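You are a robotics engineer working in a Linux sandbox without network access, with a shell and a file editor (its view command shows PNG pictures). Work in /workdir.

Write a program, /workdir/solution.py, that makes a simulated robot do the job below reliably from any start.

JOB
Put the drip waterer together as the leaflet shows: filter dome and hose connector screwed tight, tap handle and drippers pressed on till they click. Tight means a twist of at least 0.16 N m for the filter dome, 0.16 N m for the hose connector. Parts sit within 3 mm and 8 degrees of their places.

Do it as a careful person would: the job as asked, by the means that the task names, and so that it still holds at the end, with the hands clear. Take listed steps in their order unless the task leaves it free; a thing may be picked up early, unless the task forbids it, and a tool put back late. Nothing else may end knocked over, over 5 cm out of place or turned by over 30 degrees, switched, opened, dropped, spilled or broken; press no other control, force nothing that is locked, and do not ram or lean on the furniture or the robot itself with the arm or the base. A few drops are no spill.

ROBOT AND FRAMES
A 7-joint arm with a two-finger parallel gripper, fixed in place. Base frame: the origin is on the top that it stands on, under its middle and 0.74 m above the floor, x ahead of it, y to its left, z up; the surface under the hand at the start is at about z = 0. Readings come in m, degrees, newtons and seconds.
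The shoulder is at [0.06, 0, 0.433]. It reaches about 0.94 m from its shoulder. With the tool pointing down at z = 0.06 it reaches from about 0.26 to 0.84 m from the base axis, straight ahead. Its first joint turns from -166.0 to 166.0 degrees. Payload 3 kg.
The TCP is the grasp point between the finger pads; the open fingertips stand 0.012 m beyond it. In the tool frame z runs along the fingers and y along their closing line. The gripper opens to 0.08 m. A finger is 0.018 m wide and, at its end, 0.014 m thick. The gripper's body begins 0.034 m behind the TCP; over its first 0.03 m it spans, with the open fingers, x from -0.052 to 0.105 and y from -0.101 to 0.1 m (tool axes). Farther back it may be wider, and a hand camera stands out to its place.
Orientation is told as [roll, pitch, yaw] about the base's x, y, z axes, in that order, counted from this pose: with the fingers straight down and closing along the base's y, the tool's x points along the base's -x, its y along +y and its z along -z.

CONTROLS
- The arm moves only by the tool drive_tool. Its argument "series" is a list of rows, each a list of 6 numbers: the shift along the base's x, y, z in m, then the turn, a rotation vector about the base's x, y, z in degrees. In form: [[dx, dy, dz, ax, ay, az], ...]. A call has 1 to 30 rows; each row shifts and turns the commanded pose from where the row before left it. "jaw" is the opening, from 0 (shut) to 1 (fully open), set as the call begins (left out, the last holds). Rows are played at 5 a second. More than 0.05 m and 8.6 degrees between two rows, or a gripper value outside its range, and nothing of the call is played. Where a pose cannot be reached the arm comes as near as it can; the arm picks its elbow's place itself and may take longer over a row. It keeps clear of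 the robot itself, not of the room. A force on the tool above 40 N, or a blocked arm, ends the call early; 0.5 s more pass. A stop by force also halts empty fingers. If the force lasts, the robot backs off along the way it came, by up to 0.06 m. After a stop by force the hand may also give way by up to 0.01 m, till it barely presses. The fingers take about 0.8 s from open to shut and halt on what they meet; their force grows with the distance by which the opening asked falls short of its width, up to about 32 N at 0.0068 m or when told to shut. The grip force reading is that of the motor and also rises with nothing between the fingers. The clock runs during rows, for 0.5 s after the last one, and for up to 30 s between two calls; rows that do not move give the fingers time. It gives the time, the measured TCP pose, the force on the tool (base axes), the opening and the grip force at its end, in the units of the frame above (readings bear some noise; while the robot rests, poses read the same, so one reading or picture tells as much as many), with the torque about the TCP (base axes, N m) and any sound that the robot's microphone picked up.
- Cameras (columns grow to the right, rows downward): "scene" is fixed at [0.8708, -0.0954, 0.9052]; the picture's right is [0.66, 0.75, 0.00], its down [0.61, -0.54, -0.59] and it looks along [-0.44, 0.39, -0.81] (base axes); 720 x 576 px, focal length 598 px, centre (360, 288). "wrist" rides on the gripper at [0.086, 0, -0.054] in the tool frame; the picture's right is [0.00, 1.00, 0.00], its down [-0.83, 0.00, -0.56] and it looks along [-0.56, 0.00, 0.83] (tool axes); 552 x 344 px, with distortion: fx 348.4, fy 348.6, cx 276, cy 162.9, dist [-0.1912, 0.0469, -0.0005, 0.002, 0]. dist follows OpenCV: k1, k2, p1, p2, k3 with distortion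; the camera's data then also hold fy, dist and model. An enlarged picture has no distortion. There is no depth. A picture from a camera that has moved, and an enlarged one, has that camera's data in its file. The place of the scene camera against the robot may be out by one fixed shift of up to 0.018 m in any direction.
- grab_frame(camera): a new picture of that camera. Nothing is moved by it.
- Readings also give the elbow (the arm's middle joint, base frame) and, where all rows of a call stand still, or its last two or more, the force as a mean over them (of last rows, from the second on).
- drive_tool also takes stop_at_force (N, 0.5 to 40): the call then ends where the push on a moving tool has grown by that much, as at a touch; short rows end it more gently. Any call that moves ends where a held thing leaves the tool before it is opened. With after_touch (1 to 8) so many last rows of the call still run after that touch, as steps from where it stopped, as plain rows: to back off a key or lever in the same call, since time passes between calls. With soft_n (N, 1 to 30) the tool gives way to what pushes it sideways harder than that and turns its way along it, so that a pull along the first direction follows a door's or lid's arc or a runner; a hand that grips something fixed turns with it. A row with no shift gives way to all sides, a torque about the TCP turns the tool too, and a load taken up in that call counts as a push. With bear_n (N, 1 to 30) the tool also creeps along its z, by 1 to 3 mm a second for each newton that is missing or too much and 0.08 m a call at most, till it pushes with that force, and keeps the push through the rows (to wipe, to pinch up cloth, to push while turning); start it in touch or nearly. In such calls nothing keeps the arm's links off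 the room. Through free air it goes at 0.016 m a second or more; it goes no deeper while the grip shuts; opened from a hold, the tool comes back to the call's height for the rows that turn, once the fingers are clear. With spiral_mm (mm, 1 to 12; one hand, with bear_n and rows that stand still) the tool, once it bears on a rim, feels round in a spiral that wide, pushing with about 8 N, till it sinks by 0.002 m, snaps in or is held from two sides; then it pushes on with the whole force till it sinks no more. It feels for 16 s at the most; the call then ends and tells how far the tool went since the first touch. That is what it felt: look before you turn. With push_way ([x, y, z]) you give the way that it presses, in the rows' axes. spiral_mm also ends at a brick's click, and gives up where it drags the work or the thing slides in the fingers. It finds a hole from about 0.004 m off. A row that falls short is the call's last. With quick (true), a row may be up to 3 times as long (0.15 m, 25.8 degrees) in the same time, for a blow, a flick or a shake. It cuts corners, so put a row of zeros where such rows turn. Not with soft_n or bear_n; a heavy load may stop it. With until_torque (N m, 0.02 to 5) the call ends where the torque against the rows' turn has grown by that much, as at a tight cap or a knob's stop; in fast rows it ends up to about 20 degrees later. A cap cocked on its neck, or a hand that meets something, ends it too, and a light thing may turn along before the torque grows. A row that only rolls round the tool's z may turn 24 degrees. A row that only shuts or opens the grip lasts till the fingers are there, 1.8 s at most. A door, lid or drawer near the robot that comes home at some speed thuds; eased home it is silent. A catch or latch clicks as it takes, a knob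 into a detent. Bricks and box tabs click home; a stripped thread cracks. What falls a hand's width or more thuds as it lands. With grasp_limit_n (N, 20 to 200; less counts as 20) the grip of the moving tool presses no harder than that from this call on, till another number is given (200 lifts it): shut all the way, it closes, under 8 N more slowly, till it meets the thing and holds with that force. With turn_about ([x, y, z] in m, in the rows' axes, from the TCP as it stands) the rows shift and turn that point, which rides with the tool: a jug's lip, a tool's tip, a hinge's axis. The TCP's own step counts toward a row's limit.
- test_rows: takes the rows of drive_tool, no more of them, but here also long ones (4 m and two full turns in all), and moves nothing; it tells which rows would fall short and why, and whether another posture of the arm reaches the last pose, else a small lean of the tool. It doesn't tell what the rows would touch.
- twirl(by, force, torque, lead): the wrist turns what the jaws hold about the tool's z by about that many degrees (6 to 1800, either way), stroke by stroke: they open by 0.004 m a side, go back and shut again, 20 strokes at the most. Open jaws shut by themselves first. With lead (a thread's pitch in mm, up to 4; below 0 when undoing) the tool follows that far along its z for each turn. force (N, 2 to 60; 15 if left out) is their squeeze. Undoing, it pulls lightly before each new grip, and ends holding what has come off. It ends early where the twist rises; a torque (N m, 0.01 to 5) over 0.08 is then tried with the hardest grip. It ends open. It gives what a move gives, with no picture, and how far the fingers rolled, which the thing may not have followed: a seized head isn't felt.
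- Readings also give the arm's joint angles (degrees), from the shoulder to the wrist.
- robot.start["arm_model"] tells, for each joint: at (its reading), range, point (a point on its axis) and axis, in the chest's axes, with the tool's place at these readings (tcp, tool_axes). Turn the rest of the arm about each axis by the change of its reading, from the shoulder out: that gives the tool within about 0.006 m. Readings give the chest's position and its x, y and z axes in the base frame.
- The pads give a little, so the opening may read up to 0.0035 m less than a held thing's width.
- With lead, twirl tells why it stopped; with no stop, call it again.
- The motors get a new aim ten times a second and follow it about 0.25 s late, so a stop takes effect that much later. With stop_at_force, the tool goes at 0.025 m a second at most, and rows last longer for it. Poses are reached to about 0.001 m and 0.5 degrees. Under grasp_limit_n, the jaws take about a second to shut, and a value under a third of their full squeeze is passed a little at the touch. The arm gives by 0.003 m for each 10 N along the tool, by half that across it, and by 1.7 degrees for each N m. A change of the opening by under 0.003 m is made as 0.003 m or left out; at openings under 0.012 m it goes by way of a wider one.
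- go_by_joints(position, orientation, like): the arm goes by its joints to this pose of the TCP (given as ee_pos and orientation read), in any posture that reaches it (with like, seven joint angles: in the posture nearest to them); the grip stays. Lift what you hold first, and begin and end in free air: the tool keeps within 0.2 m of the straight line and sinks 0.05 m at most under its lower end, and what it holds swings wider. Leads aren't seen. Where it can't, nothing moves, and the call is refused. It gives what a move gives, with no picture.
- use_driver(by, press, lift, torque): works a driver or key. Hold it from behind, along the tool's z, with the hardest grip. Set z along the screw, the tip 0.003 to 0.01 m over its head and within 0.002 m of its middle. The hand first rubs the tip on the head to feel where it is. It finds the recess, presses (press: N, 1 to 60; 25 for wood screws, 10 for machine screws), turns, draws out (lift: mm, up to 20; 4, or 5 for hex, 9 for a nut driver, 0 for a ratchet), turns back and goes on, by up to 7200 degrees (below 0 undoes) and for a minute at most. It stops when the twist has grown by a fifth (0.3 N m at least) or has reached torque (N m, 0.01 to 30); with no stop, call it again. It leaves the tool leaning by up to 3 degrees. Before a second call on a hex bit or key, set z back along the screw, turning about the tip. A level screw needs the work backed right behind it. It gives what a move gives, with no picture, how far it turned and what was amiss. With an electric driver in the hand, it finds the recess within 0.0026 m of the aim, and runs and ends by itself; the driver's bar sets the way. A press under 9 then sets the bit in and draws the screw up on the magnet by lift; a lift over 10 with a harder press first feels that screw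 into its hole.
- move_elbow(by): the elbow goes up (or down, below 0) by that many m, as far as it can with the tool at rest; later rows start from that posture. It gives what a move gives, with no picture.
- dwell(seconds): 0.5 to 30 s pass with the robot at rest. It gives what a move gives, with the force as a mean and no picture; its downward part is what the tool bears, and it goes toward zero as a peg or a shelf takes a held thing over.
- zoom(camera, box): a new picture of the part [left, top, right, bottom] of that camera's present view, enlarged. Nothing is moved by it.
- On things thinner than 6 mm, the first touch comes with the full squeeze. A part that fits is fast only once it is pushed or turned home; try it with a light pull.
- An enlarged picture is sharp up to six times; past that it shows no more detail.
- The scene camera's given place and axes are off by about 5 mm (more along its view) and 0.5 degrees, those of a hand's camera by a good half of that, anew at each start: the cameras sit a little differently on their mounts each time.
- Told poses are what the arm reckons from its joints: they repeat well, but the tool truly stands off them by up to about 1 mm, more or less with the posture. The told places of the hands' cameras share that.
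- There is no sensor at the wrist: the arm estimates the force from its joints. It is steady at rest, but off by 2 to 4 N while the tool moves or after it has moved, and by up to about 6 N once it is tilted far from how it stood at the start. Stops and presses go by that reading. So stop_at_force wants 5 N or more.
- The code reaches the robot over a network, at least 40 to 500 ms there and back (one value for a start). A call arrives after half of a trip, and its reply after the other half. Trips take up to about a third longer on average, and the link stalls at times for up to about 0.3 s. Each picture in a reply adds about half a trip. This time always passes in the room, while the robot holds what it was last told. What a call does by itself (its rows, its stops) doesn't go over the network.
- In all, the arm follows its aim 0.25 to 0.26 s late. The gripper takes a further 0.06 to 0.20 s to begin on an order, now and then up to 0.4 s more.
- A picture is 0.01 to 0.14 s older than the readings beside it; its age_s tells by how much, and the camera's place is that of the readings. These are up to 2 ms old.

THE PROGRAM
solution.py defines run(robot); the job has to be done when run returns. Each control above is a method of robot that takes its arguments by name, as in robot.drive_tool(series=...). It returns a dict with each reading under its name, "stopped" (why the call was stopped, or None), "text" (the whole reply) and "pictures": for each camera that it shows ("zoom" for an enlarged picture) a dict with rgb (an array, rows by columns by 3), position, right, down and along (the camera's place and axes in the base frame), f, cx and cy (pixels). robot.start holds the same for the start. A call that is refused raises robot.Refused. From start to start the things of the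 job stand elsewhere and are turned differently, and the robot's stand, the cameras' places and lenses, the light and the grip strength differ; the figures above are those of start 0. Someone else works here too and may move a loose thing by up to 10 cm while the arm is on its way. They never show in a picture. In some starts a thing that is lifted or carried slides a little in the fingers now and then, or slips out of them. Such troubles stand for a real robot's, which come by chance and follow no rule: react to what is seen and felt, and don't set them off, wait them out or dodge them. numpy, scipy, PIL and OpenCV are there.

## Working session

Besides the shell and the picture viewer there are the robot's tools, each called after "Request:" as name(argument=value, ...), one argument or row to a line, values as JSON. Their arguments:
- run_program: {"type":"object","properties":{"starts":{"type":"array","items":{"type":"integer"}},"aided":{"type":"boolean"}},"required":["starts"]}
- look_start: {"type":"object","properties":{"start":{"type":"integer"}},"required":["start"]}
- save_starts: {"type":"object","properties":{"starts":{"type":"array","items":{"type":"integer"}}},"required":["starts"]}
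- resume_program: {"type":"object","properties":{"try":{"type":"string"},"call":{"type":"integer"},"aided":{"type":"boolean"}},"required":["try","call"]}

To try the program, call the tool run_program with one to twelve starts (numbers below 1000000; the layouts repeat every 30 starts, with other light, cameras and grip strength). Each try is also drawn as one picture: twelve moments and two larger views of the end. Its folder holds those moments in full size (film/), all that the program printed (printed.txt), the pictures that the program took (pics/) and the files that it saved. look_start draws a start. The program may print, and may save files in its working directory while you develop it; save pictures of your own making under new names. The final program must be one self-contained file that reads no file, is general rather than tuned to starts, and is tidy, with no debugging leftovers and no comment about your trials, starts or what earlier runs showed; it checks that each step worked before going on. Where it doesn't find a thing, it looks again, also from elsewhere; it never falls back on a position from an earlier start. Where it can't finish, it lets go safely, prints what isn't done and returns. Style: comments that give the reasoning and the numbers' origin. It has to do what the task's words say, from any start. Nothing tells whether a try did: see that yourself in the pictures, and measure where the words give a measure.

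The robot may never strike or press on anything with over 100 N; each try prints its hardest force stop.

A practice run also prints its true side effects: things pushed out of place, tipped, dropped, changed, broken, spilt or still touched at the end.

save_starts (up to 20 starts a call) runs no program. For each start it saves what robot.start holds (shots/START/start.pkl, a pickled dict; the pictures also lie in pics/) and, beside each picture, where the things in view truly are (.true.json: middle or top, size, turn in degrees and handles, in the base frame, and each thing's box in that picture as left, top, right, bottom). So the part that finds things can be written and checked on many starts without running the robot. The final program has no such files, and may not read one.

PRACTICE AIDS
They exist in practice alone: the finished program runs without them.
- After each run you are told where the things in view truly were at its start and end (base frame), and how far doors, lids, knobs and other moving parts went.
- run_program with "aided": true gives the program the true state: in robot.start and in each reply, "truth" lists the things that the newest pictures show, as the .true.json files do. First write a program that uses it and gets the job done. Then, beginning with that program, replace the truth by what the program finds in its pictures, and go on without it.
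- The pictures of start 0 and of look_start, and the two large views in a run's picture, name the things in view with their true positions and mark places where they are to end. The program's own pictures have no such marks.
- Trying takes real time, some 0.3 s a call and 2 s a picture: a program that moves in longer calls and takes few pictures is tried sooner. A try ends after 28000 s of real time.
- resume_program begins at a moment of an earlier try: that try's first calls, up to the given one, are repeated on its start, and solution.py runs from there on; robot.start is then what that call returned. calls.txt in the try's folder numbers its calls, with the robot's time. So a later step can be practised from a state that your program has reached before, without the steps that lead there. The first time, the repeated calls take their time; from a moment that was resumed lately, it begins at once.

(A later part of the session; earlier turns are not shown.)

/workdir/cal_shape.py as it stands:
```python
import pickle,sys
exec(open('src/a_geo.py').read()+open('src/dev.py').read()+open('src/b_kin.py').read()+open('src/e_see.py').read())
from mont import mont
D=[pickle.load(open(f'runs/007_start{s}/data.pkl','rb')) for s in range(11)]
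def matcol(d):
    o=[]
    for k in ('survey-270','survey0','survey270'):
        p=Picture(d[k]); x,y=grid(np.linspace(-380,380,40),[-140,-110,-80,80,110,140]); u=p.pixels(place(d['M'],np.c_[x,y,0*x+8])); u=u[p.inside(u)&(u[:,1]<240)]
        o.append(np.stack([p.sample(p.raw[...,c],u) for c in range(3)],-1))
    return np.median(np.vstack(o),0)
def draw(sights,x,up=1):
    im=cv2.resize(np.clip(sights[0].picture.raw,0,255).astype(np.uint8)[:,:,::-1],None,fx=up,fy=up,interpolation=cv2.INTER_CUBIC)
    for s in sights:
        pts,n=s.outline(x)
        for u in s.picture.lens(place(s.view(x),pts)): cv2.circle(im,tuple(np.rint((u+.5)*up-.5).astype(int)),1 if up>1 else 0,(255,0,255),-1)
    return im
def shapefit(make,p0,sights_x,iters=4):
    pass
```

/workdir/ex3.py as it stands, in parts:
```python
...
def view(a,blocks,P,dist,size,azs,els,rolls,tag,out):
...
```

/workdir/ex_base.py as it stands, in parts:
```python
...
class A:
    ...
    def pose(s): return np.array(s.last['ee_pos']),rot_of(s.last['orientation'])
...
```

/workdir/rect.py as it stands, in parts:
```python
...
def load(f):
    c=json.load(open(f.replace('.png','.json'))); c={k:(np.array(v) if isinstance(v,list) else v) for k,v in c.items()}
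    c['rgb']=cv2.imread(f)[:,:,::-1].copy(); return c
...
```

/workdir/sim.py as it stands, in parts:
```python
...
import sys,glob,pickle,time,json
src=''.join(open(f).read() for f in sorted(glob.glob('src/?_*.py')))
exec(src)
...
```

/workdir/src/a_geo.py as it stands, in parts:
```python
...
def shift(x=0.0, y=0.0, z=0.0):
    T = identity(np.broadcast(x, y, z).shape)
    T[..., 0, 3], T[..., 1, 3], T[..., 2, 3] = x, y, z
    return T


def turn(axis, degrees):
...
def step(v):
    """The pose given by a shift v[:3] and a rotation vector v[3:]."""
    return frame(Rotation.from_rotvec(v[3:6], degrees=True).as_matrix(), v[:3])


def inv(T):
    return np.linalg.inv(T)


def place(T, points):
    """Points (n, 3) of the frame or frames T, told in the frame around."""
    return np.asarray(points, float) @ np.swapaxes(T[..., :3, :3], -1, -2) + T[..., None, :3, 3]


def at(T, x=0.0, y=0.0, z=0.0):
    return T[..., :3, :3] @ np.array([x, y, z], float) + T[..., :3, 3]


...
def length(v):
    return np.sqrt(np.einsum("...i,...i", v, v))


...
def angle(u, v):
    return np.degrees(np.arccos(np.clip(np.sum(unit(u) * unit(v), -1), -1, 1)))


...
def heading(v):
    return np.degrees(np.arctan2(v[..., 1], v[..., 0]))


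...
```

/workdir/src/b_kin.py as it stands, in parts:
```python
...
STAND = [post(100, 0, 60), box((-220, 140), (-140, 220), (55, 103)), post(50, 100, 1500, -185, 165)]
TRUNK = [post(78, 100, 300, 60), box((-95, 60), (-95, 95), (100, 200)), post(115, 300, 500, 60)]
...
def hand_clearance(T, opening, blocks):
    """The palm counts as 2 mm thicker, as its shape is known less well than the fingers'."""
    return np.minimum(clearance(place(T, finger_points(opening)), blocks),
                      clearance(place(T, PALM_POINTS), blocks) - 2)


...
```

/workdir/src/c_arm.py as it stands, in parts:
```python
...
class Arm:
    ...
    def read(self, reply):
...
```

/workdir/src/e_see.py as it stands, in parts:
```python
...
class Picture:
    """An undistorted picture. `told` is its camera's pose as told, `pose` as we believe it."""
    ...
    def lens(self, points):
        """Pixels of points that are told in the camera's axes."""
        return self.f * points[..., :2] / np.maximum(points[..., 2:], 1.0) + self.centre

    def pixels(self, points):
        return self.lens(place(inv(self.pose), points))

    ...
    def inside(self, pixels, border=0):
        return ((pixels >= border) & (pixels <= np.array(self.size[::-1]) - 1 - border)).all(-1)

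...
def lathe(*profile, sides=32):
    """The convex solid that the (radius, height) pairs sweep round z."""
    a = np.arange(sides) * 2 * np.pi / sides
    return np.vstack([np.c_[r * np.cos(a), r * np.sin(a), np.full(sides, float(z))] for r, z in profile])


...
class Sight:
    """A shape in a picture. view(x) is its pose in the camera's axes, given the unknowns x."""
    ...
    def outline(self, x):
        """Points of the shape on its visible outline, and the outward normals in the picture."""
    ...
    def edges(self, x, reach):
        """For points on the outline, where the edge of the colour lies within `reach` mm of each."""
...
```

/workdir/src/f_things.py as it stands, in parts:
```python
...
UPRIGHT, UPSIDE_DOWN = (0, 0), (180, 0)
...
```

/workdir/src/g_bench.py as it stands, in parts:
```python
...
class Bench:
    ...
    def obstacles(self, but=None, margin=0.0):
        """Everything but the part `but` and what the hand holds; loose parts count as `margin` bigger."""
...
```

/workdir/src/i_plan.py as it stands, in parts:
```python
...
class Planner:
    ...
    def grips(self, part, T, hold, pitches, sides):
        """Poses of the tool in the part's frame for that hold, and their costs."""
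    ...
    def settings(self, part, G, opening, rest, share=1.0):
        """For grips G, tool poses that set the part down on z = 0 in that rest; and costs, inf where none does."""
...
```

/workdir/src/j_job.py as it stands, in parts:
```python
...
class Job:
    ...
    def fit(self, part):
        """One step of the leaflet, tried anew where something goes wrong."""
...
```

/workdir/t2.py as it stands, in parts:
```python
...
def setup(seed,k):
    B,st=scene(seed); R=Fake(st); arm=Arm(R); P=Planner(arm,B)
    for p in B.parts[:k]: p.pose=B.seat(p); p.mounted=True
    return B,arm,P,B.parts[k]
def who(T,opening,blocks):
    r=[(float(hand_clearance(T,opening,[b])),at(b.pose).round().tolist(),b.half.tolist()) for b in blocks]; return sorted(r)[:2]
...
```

View /workdir/v/a.png

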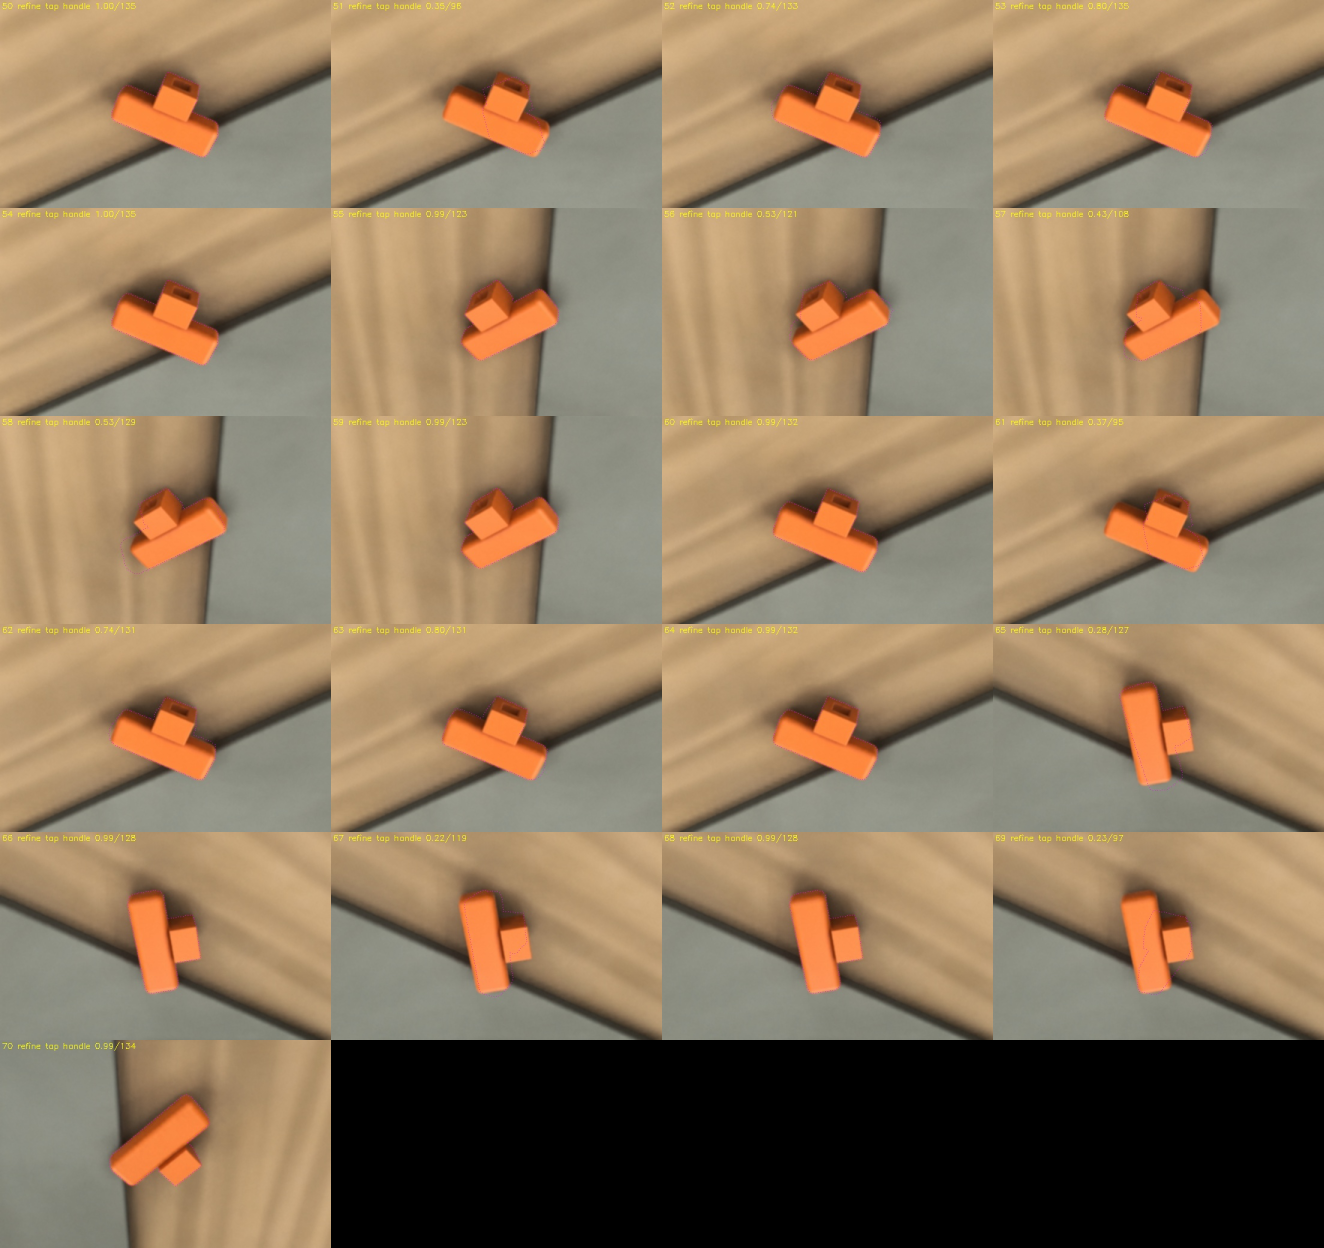

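```bash
cd /workdir && cat > t4.py <<'EOF'
exec(open('t2.py').read().split("if __name__=='__main__':\n  for seed")[0])
st=pickle.load(open('runs/021_start4/state_done4.pkl','rb'))
B,arm,P,part=setup(4,4); B.manifold=st['M']
for p,v in zip(B.parts,st['parts']): p.pose,p.sure,p.mounted=v
for roll in (12,-12):
    T=shift(582.8,128.3,11.2)@turn('z',38.7+90)@turn('y',roll)@turn('x',86.5)@shift(z=-14)
    print(heading(T[:3,2]),[at(inv(B.manifold),*at(T,x,0,20)) for x in(-24,24)], place(T,part.points)[:,2].min())
    blocks=B.obstacles(but=part,margin=2)
    for hold in part.holds:
        G,c=P.grips(part,T,hold,np.arange(-180,180,4),[-5,0,5]); print(hold.axis,len(G))
        if not len(G): continue
        for rest in (UPRIGHT,part.rests[1]):
            c2=P.settings(part,G,hold.opening,rest,.75)[1]; ok=c2<np.inf
            rooms=hand_clearance(T@G,hold.opening,blocks+STAND+TRUNK)
            print(rest,ok.sum(),rooms.max(),rooms[ok].max() if ok.any() else None, who((T@G)[np.argmax(rooms)],hold.opening,blocks))
EOF
OMP_NUM_THREADS=1 python t4.py
```

```text
39.42855814314395 [array([ 162.4, -195.2,   16.5]), array([ 133. , -158.6,    6.5])] 1.0356300255897573
x 576
(0, 0) 169 -10.834827535841775 -10.84542246053569 [(-10.834827535841775, [440.0, 314.0, -21.0], [400.0, 165.0, 29.0]), (-2.834827535841768, [440.0, 309.0, -100.0], [2000.0, 2000.0, 100.0])]
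(97, 0) 277 -10.834827535841775 -10.834827535841775 [(-10.834827535841775, [440.0, 314.0, -21.0], [400.0, 165.0, 29.0]), (-2.834827535841768, [440.0, 309.0, -100.0], [2000.0, 2000.0, 100.0])]
y 0
37.971441856856 [array([ 162.5, -195.3,    6.5]), array([ 133.1, -158.7,   16.5])] 1.0356300255897573
x 576
(0, 0) 169 -2.834827535841768 -2.845422460535687 [(-2.834827535841768, [440.0, 309.0, -100.0], [2000.0, 2000.0, 100.0]), (5.070416811716811, [440.0, 314.0, -21.0], [400.0, 165.0, 29.0])]
(97, 0) 277 -2.834827535841768 -2.834827535841768 [(-2.834827535841768, [440.0, 309.0, -100.0], [2000.0, 2000.0, 100.0]), (5.070416811716811, [440.0, 314.0, -21.0], [400.0, 165.0, 29.0])]
y 0
```

```bash
cd /workdir && for r in 021_start{0,2,3,4,5,6}; do grep -n "STATE done[34]" runs/$r/log.txt | cut -d: -f1 | while read n; do head -$n runs/$r/log.txt | tail -16 | grep -B1 -A9 "until_torque" | grep -v twists | sed -E 's/.* (\[[^]]*\]) F .* T \[[^,]*,[^,]*, ([^]]*)\] w (\S+) \S+ ?(.*)/\2/' | tr '\n' ' '; echo; done; done; grep -h "until_torque" runs/021_start6/log.txt | grep stopped | sed 's/.*stopped in//' | head -2
```

```text
0.05 0.02 -0.05 0.25 0.31 0.44 0.43 0.72 0.52 0.41 
-0.29 0.22 0.33 0.42 0.42 0.39 0.32 0.3 0.35 
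-0.03 -0.12 0.26 0.23 0.17 0.33 0.44 0.56 0.52 0.49 
0.05 -0.16 0.37 0.32 0.21 0.55 0.64 0.54 0.54 0.49 
0.2 0.1 0.57 0.69 0.47 0.52 0.61 0.53 0.26 0.63 
0.04 -0.09 0.32 0.3 0.22 0.25 0.34 0.6 0.56 0.63 
0.01 -0.21 0.29 0.04 0.1 0.0 0.27 0.38 0.33 0.19 
-0.01 -0.24 0.25 0.25 0.41 0.53 0.51 0.41 0.38 0.4 
-0.03 -0.31 0.38 0.69 0.53 0.48 0.44 0.55 0.37 0.29 
0.1 -0.01 0.32 0.55 0.46 0.46 0.24 0.19 0.17 0.15 
0.17 -0.01 0.33 0.38 0.29 0.12 0.13 0.52 0.36 0.28 
0.05 -0.13 0.23 0.2 0.23 0.37 0.25 0.36 0.34 0.29 
 row 10: the torque grew by the amount asked; the commanded pose is now the measured one 
 row 11: the torque grew by the amount asked; the commanded pose is now the measured one 
```

```bash
cd /workdir && cat off.py | head -30; cat > t5.py <<'EOF'
import glob,pickle,json,sys
exec(''.join(open(f).read() for f in sorted(glob.glob('src/?_*.py'))))
from PIL import Image
log=lambda *a:None
np.set_printoptions(suppress=True,precision=2,linewidth=200)
def pic(f,st):
    j=json.load(open(f[:-4]+'.json')); j['rgb']=np.array(Image.open(f).convert('RGB'))
    return Picture(j,st['corr'],st['mat'])
if __name__=='__main__':
    st=pickle.load(open('runs/020_start0/state_done2.pkl','rb'))
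    F=sorted(glob.glob('runs/020_start0/pics/*zoom.png')); P=[]
    c=np.array([471,136,29.])
    for f in F[-90:]:
        p=pic(f,st)
        if p.f>380 and p.inside(p.pixels(c),110) and all(angle(p.pose[:3,2],q.pose[:3,2])>15 for q in P): P.append(p); print(f,p.f,p.pose[:3,2])
    T0=shift(*c)@turn('z',-120.9+90)@turn('x',104)@shift(z=-29.5)
    def mk(s): return [lathe((s[0],0),(s[0],s[1])),lathe((s[2],s[1]),(s[3],s[4]-s[6]),(s[3]-s[5],s[4]))]
    s=np.array([25.2,16,22.3,22.3,59,1.8,2]); x=np.zeros(6+3*len(P))
    def run(s,x,reach):
        S=[Sight(p,mk(s),'blue',lambda x,k=k,p=p:inv(p.pose)@shift(*x[6+3*k:9+3*k])@T0@shift(z=29.5)@step(x[:6])@shift(z=-29.5)) for k,p in enumerate(P)]
        x,_=fit(S,[5,5,5,10,10,1]+[.3]*(3*len(P)),reach,x); return S,x
    S,x=run(s,x,8); print(x[:6],[round(q.support,2) for q in S])
    for it in range(4):
        found=[q.edges(x,1.5 if it<2 else .8) for q in S]
        def res(v):
            out=[]
            for q,(pts,nr,e,w,mm) in zip(S,found):
                px=np.vstack([q.picture.lens(place(q.view(v[7:]),pc)) for pc in mk(v[:7])]); n=len(mk(s)[0])
                own=(pts[:,2]<s[1]+.01)&(length(pts[:,:2])>s[0]-1)
                sup=np.where(own,(px[:n]@nr.T).max(0),(px[n:]@nr.T).max(0))
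                out.append((sup-np.sum(e*nr,1))*mm*np.sqrt(w))
            return np.r_[np.concatenate(out),v[13:]*2,v[12]]
        r=least_squares(res,np.r_[s,x],loss='cauchy',f_scale=.3); s,x=r.x[:7],r.x[7:]
        S,x=run(s,x,2); print(s,x[:6],[round(q.support,2) for q in S], at(T0@shift(z=29.5)@step(x[:6])@shift(z=-29.5),z=s[4]/2))
EOF
python t5.py
```

```text
# offline helpers: exec(open('off.py').read())
exec(open('cal_shape.py').read()+open('src/f_things.py').read()+open('src/g_bench.py').read())
import time
SHOW=None
CAMERA=frame(np.array([[0,1,0],[-.8278,0,-.5611],[-.5611,0,.8278]]).T,[86,0,-54])
X=pickle.load(open('cal.pkl','rb'))
MATS=[matcol(d) for d in D]
def pic(s,k):
    d=D[s]; p=Picture(d[k],step(X[s][:6]),MATS[s],80); p.tool=p.told@inv(CAMERA); m=bench(s).mat_colour(p)
    if m is not None: p.balance(m)
    p.m=m; return p
def bench(s): return Bench(D[s]['M']@shift(*X[s][6:9])@turn('z',X[s][9]))
def crop(S,x,part,T,size=260,text=''):
    p=S[0].picture; c=part.middle(T); u=p.pixels(c[None])[0]; h=int(1.25*max(part.radius,part.height/2+4)*p.scale(c))
    up=size/(2*h); im=cv2.getRectSubPix(draw(S,x,up),(size,size),tuple(map(float,u*up)))
    cv2.putText(im,text,(3,14),0,.45,(0,255,255),1); return im
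def close(s,part,B,spread=[3,3,1.5,3,3,8]):
    if part.name not in D[s]: return None
    p=pic(s,part.name); c=1000*np.array(D[s]['truth'][part.name]['centre'])
    g=[g for g in B.spot(p,part) if length(part.middle(g[1])-c)<25]
    if not g: return None
    T=g[0][1]
    S=[Sight(p,[part.points] if part.convex else part.pieces,part.colour,lambda x:inv(p.pose)@part.nudged(T,x),B.clutter(p,part))]
    x,sd=fit(S,spread,3)
    return S,x,part.nudged(T,x),g[0][0],c
def dbg(run,n):
    d=pickle.load(open(f'runs/{run}/dbg_{n:03d}.pkl','rb')); p=Picture.__new__(Picture)
    for k in ('told','pose','f','centre','opening','tool'): setattr(p,k,d[k])
    p.raw=np.float32(d['raw']);p.size=p.raw.shape[:2];p.balance(d['mat']);return p
def state(run,tag):
runs/020_start0/pics/262_zoom.png 669.7 [ 0.27  0.49 -0.83]
runs/020_start0/pics/266_zoom.png 669.7 [ 0.56  0.01 -0.83]
runs/020_start0/pics/318_zoom.png 666.8 [-0.29  0.49 -0.83]
runs/020_start0/pics/326_zoom.png 669.7 [-0.01  0.56 -0.83]
runs/020_start0/pics/330_zoom.png 669.7 [-0.49  0.27 -0.83]
runs/020_start0/pics/343_zoom.png 669.7 [-0.49 -0.29 -0.83]
runs/020_start0/pics/379_zoom.png 669.5 [ 0.49  0.28 -0.83]
runs/020_start0/pics/438_zoom.png 718.4 [ 0.17  0.27 -0.95]
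runs/020_start0/pics/452_zoom.png 666.8 [ 0.49 -0.27 -0.83]
[-0.61 -0.86 -1.53  4.17 -0.84  0.16] [0.55, 0.42, 0.54, 0.48, 0.58, 0.72, 0.55, 0.57, 0.42]
[25.3  16.77 22.48 21.95 57.21  1.73  2.71] [-0.13 -0.49 -0.83  3.13 -0.04  0.42] [0.57, 0.73, 0.73, 0.66, 0.66, 0.8, 0.46, 0.62, 0.68] [471.8  137.59  28.99]
[25.29 17.57 22.17 22.16 56.22  1.36  2.18] [-0.06 -0.31 -0.71  3.49  0.    0.59] [0.6, 0.76, 0.74, 0.68, 0.72, 0.84, 0.6, 0.64, 0.77] [472.02 137.83  29.29]
[25.29 17.63 22.   22.36 56.16  1.35  2.21] [-0.07 -0.32 -0.71  3.46 -0.01  0.69] [0.56, 0.81, 0.76, 0.71, 0.76, 0.84, 0.64, 0.66, 0.8] [472.03 137.85  29.28]
[25.3  17.65 21.96 22.53 56.19  1.59  2.63] [-0.12 -0.32 -0.71  3.48 -0.14  0.66] [0.64, 0.75, 0.77, 0.75, 0.78, 0.83, 0.63, 0.62, 0.75] [471.98 137.87  29.28]
```

```bash
cd /workdir && sed -i 's/(s\[3\]-s\[5\],s\[4\]))\]/(s[3]-s[5],s[4]),(10,s[4]+s[7]))]/; s/s=np.array(\[25.2,16,22.3,22.3,59,1.8,2\])/s=np.array([25.2,17.6,22.3,22.3,56.2,1.6,2.6,2.5])/; s/v\[7:\]/v[8:]/; s/v\[:7\]/v[:8]/; s/v\[13:\]\*2,v\[12\]/v[14:]*2,v[13]/; s/r.x\[:7\],r.x\[7:\]/r.x[:8],r.x[8:]/' t5.py && cat >> t5.py <<'EOF'
    ims=[]
    for q in S[:6]:
        p=q.picture; im=cv2.resize(np.uint8(np.clip(p.raw,0,255))[:,:,::-1],None,fx=1.5,fy=1.5)
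        for u in p.lens(place(q.view(x),q.outline(x)[0])): cv2.circle(im,tuple(int(k) for k in np.rint(u*1.5+.25)),0,(255,0,255),-1)
        u=p.pixels(c)*1.5; ims.append(cv2.getRectSubPix(im,(420,420),tuple(map(float,u))))
    cv2.imwrite('v/a.png',np.vstack([np.hstack(ims[:3]),np.hstack(ims[3:6])]))
EOF
python t5.py | tail -2
```

```text
[25.31 17.69 22.44 21.88 56.09  0.62  1.02 -0.02] [-0.09 -0.33 -0.7   3.43 -0.06  0.58] [0.59, 0.76, 0.75, 0.75, 0.76, 0.77, 0.56, 0.65, 0.79] [472.02 137.89  29.29]
[  25.28   17.69   -4.46   22.09   56.07    0.93    1.54 -137.52] [-0.02 -0.24 -0.7   3.51  0.09  0.42] [0.44, 0.47, 0.44, 0.49, 0.54, 0.68, 0.42, 0.68, 0.59] [472.08 137.85  29.38]Traceback (most recent call last):
  File "/workdir/t5.py", line 39, in <module>
    u=p.pixels(c)*1.5; ims.append(cv2.getRectSubPix(im,(420,420),tuple(map(float,u))))
                                                                 ~~~~~^^^^^^^^^^^^^^
TypeError: only length-1 arrays can be converted to Python scalars
```

View /workdir/v/a.png

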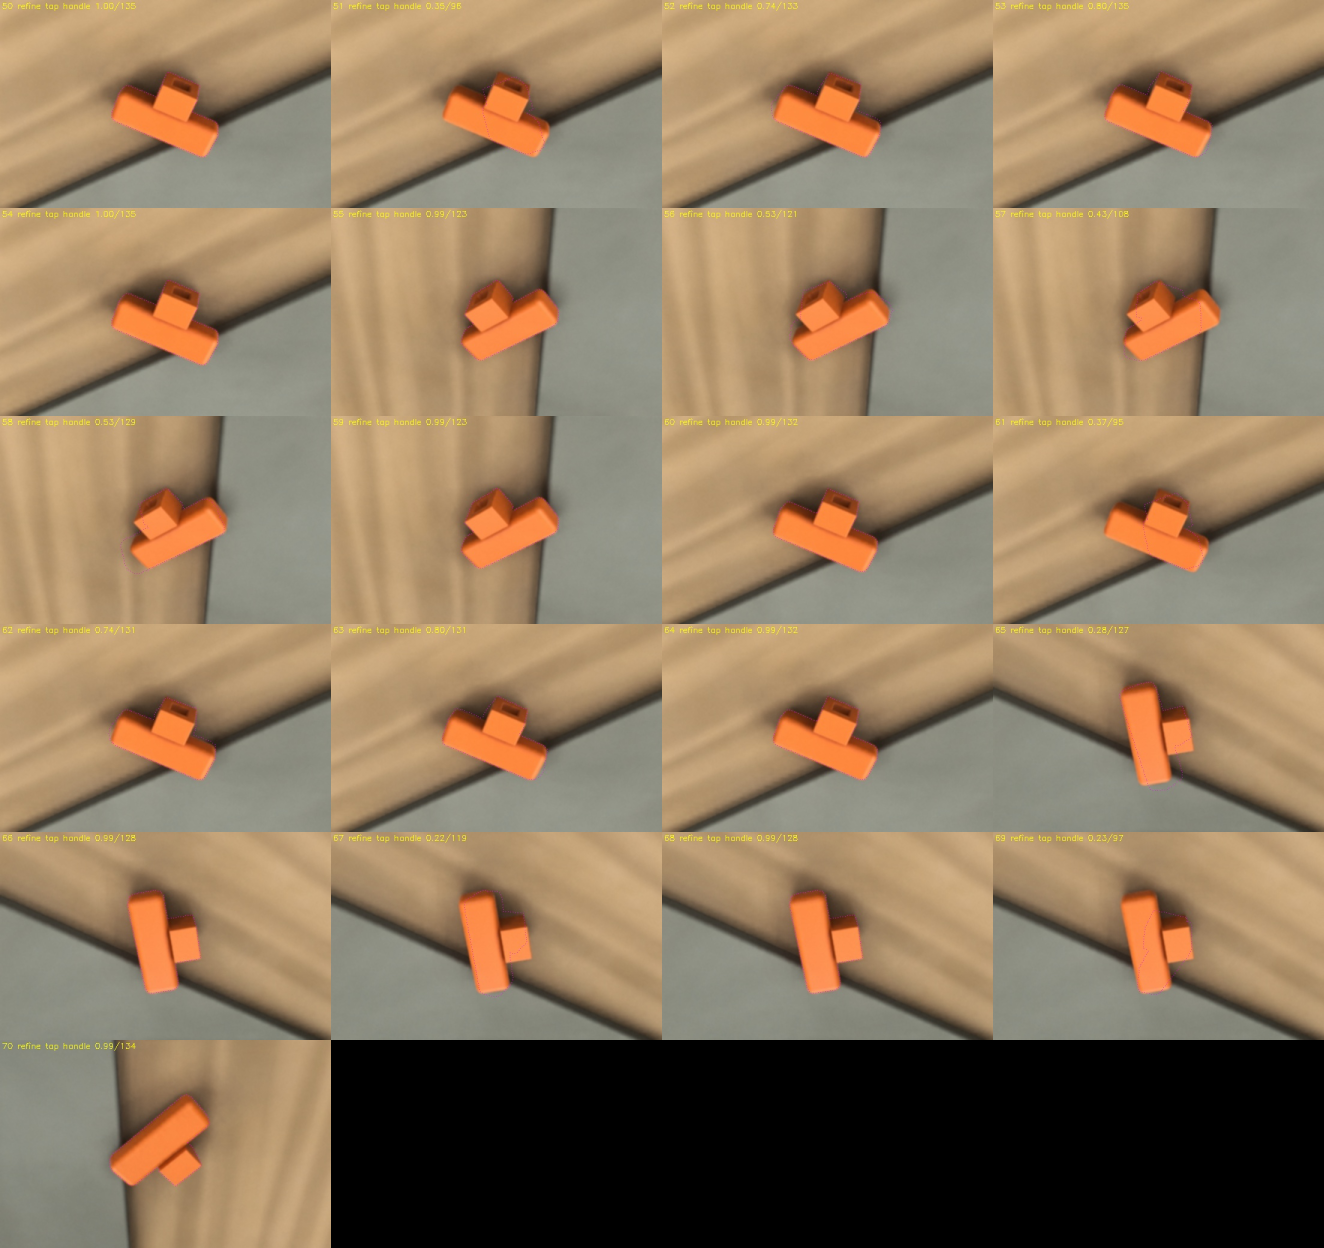

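```bash
cd /workdir && sed -i 's/for it in range(4)/for it in range(0)/; s/p.pixels(c)\*1.5/p.pixels(c[None])[0]*1.5/; s/56.2,1.6,2.6,2.5/56.2,1.4,2.2,0/' t5.py && python t5.py | tail -1
```

```text
[-0.32 -0.04 -0.73  3.65 -0.5   0.62] [0.68, 0.84, 0.89, 0.8, 0.8, 0.82, 0.66, 0.61, 0.67]
```

View /workdir/v/a.png

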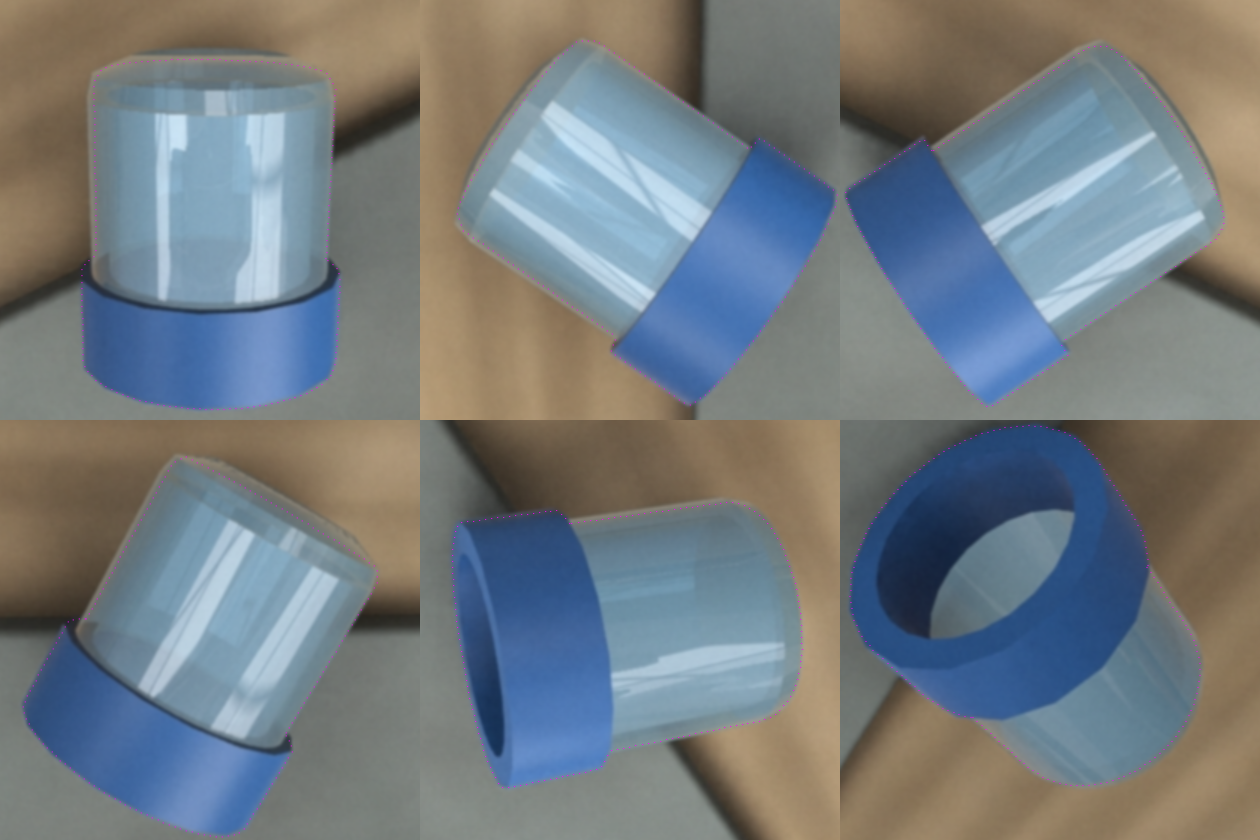

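```bash
cd /workdir && python - <<'EOF'
import glob,cv2,numpy as np
fs=[sorted(glob.glob(f'runs/021_start{s}/dbg_*refine_filter_cart*.jpg'))[k] for s in (0,2,5) for k in (0,-1)]
ims=[cv2.imread(f) for f in fs]
ims=[cv2.resize(i[:,106:446],None,fx=1.2,fy=1.2) for i in ims]; h=min(i.shape[0] for i in ims); ims=[i[:h] for i in ims]
cv2.imwrite('v/a.png',np.vstack([np.hstack(ims[:3]),np.hstack(ims[3:])]))
EOF
```

```text
(no output)
```

View /workdir/v/a.png

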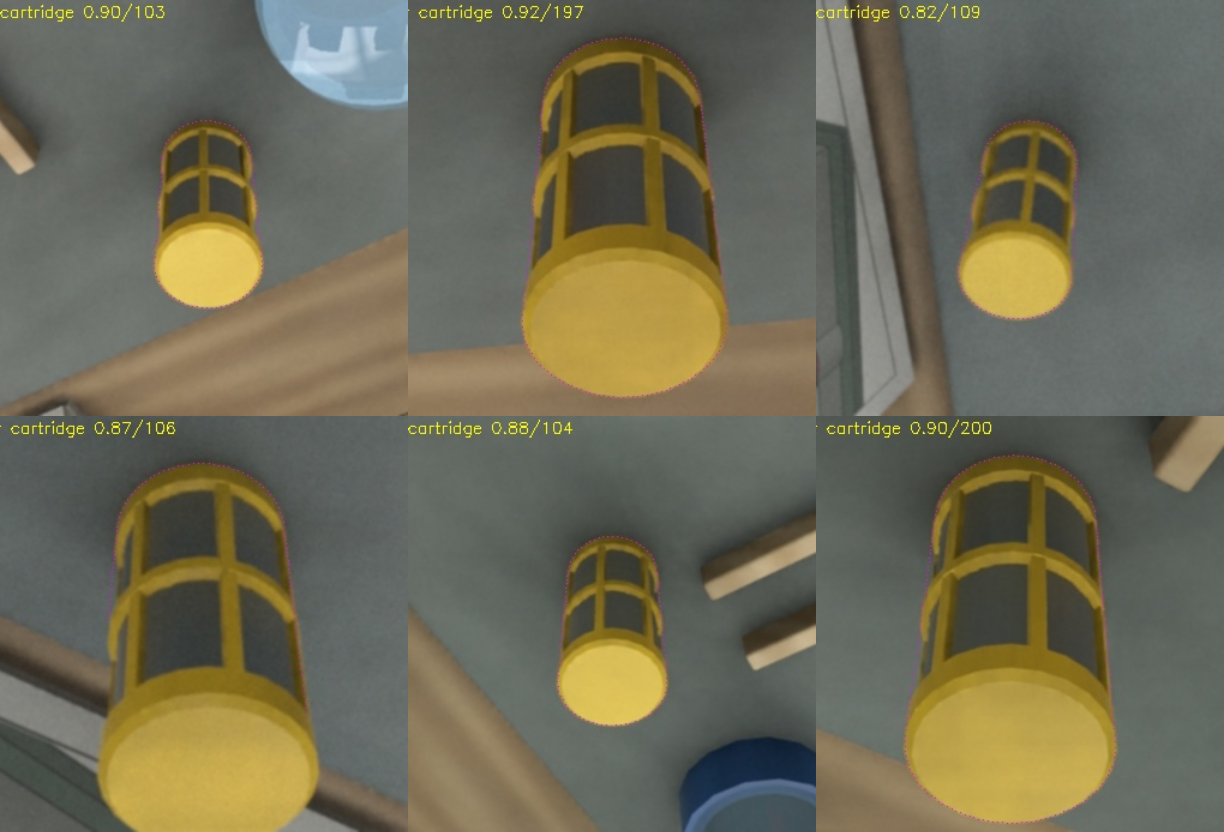

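```bash
cd /workdir && ls && wc -l src/*.py
```

```text
build.py
cal.pkl
cal_man.py
cal_shape.py
dm.py
ed.py
ex2.py
ex3.py
ex_base.py
lay.pkl
lg.py
m1.py
m2.py
mont.py
off.py
pics
rect.py
runs
shots
sim.py
sim1.txt
solution.py
src
start0
t1.py
t2.py
t3.py
t4.py
t5.py
t_close.py
t_find.py
t_parts.py
t_plan.py
tr.py
tw.py
v
   92 src/a_geo.py
  186 src/b_kin.py
  162 src/c_arm.py
   52 src/dev.py
  187 src/e_see.py
  220 src/f_things.py
  126 src/g_bench.py
  238 src/h_eyes.py
  212 src/i_plan.py
  338 src/j_job.py
 1813 total
```

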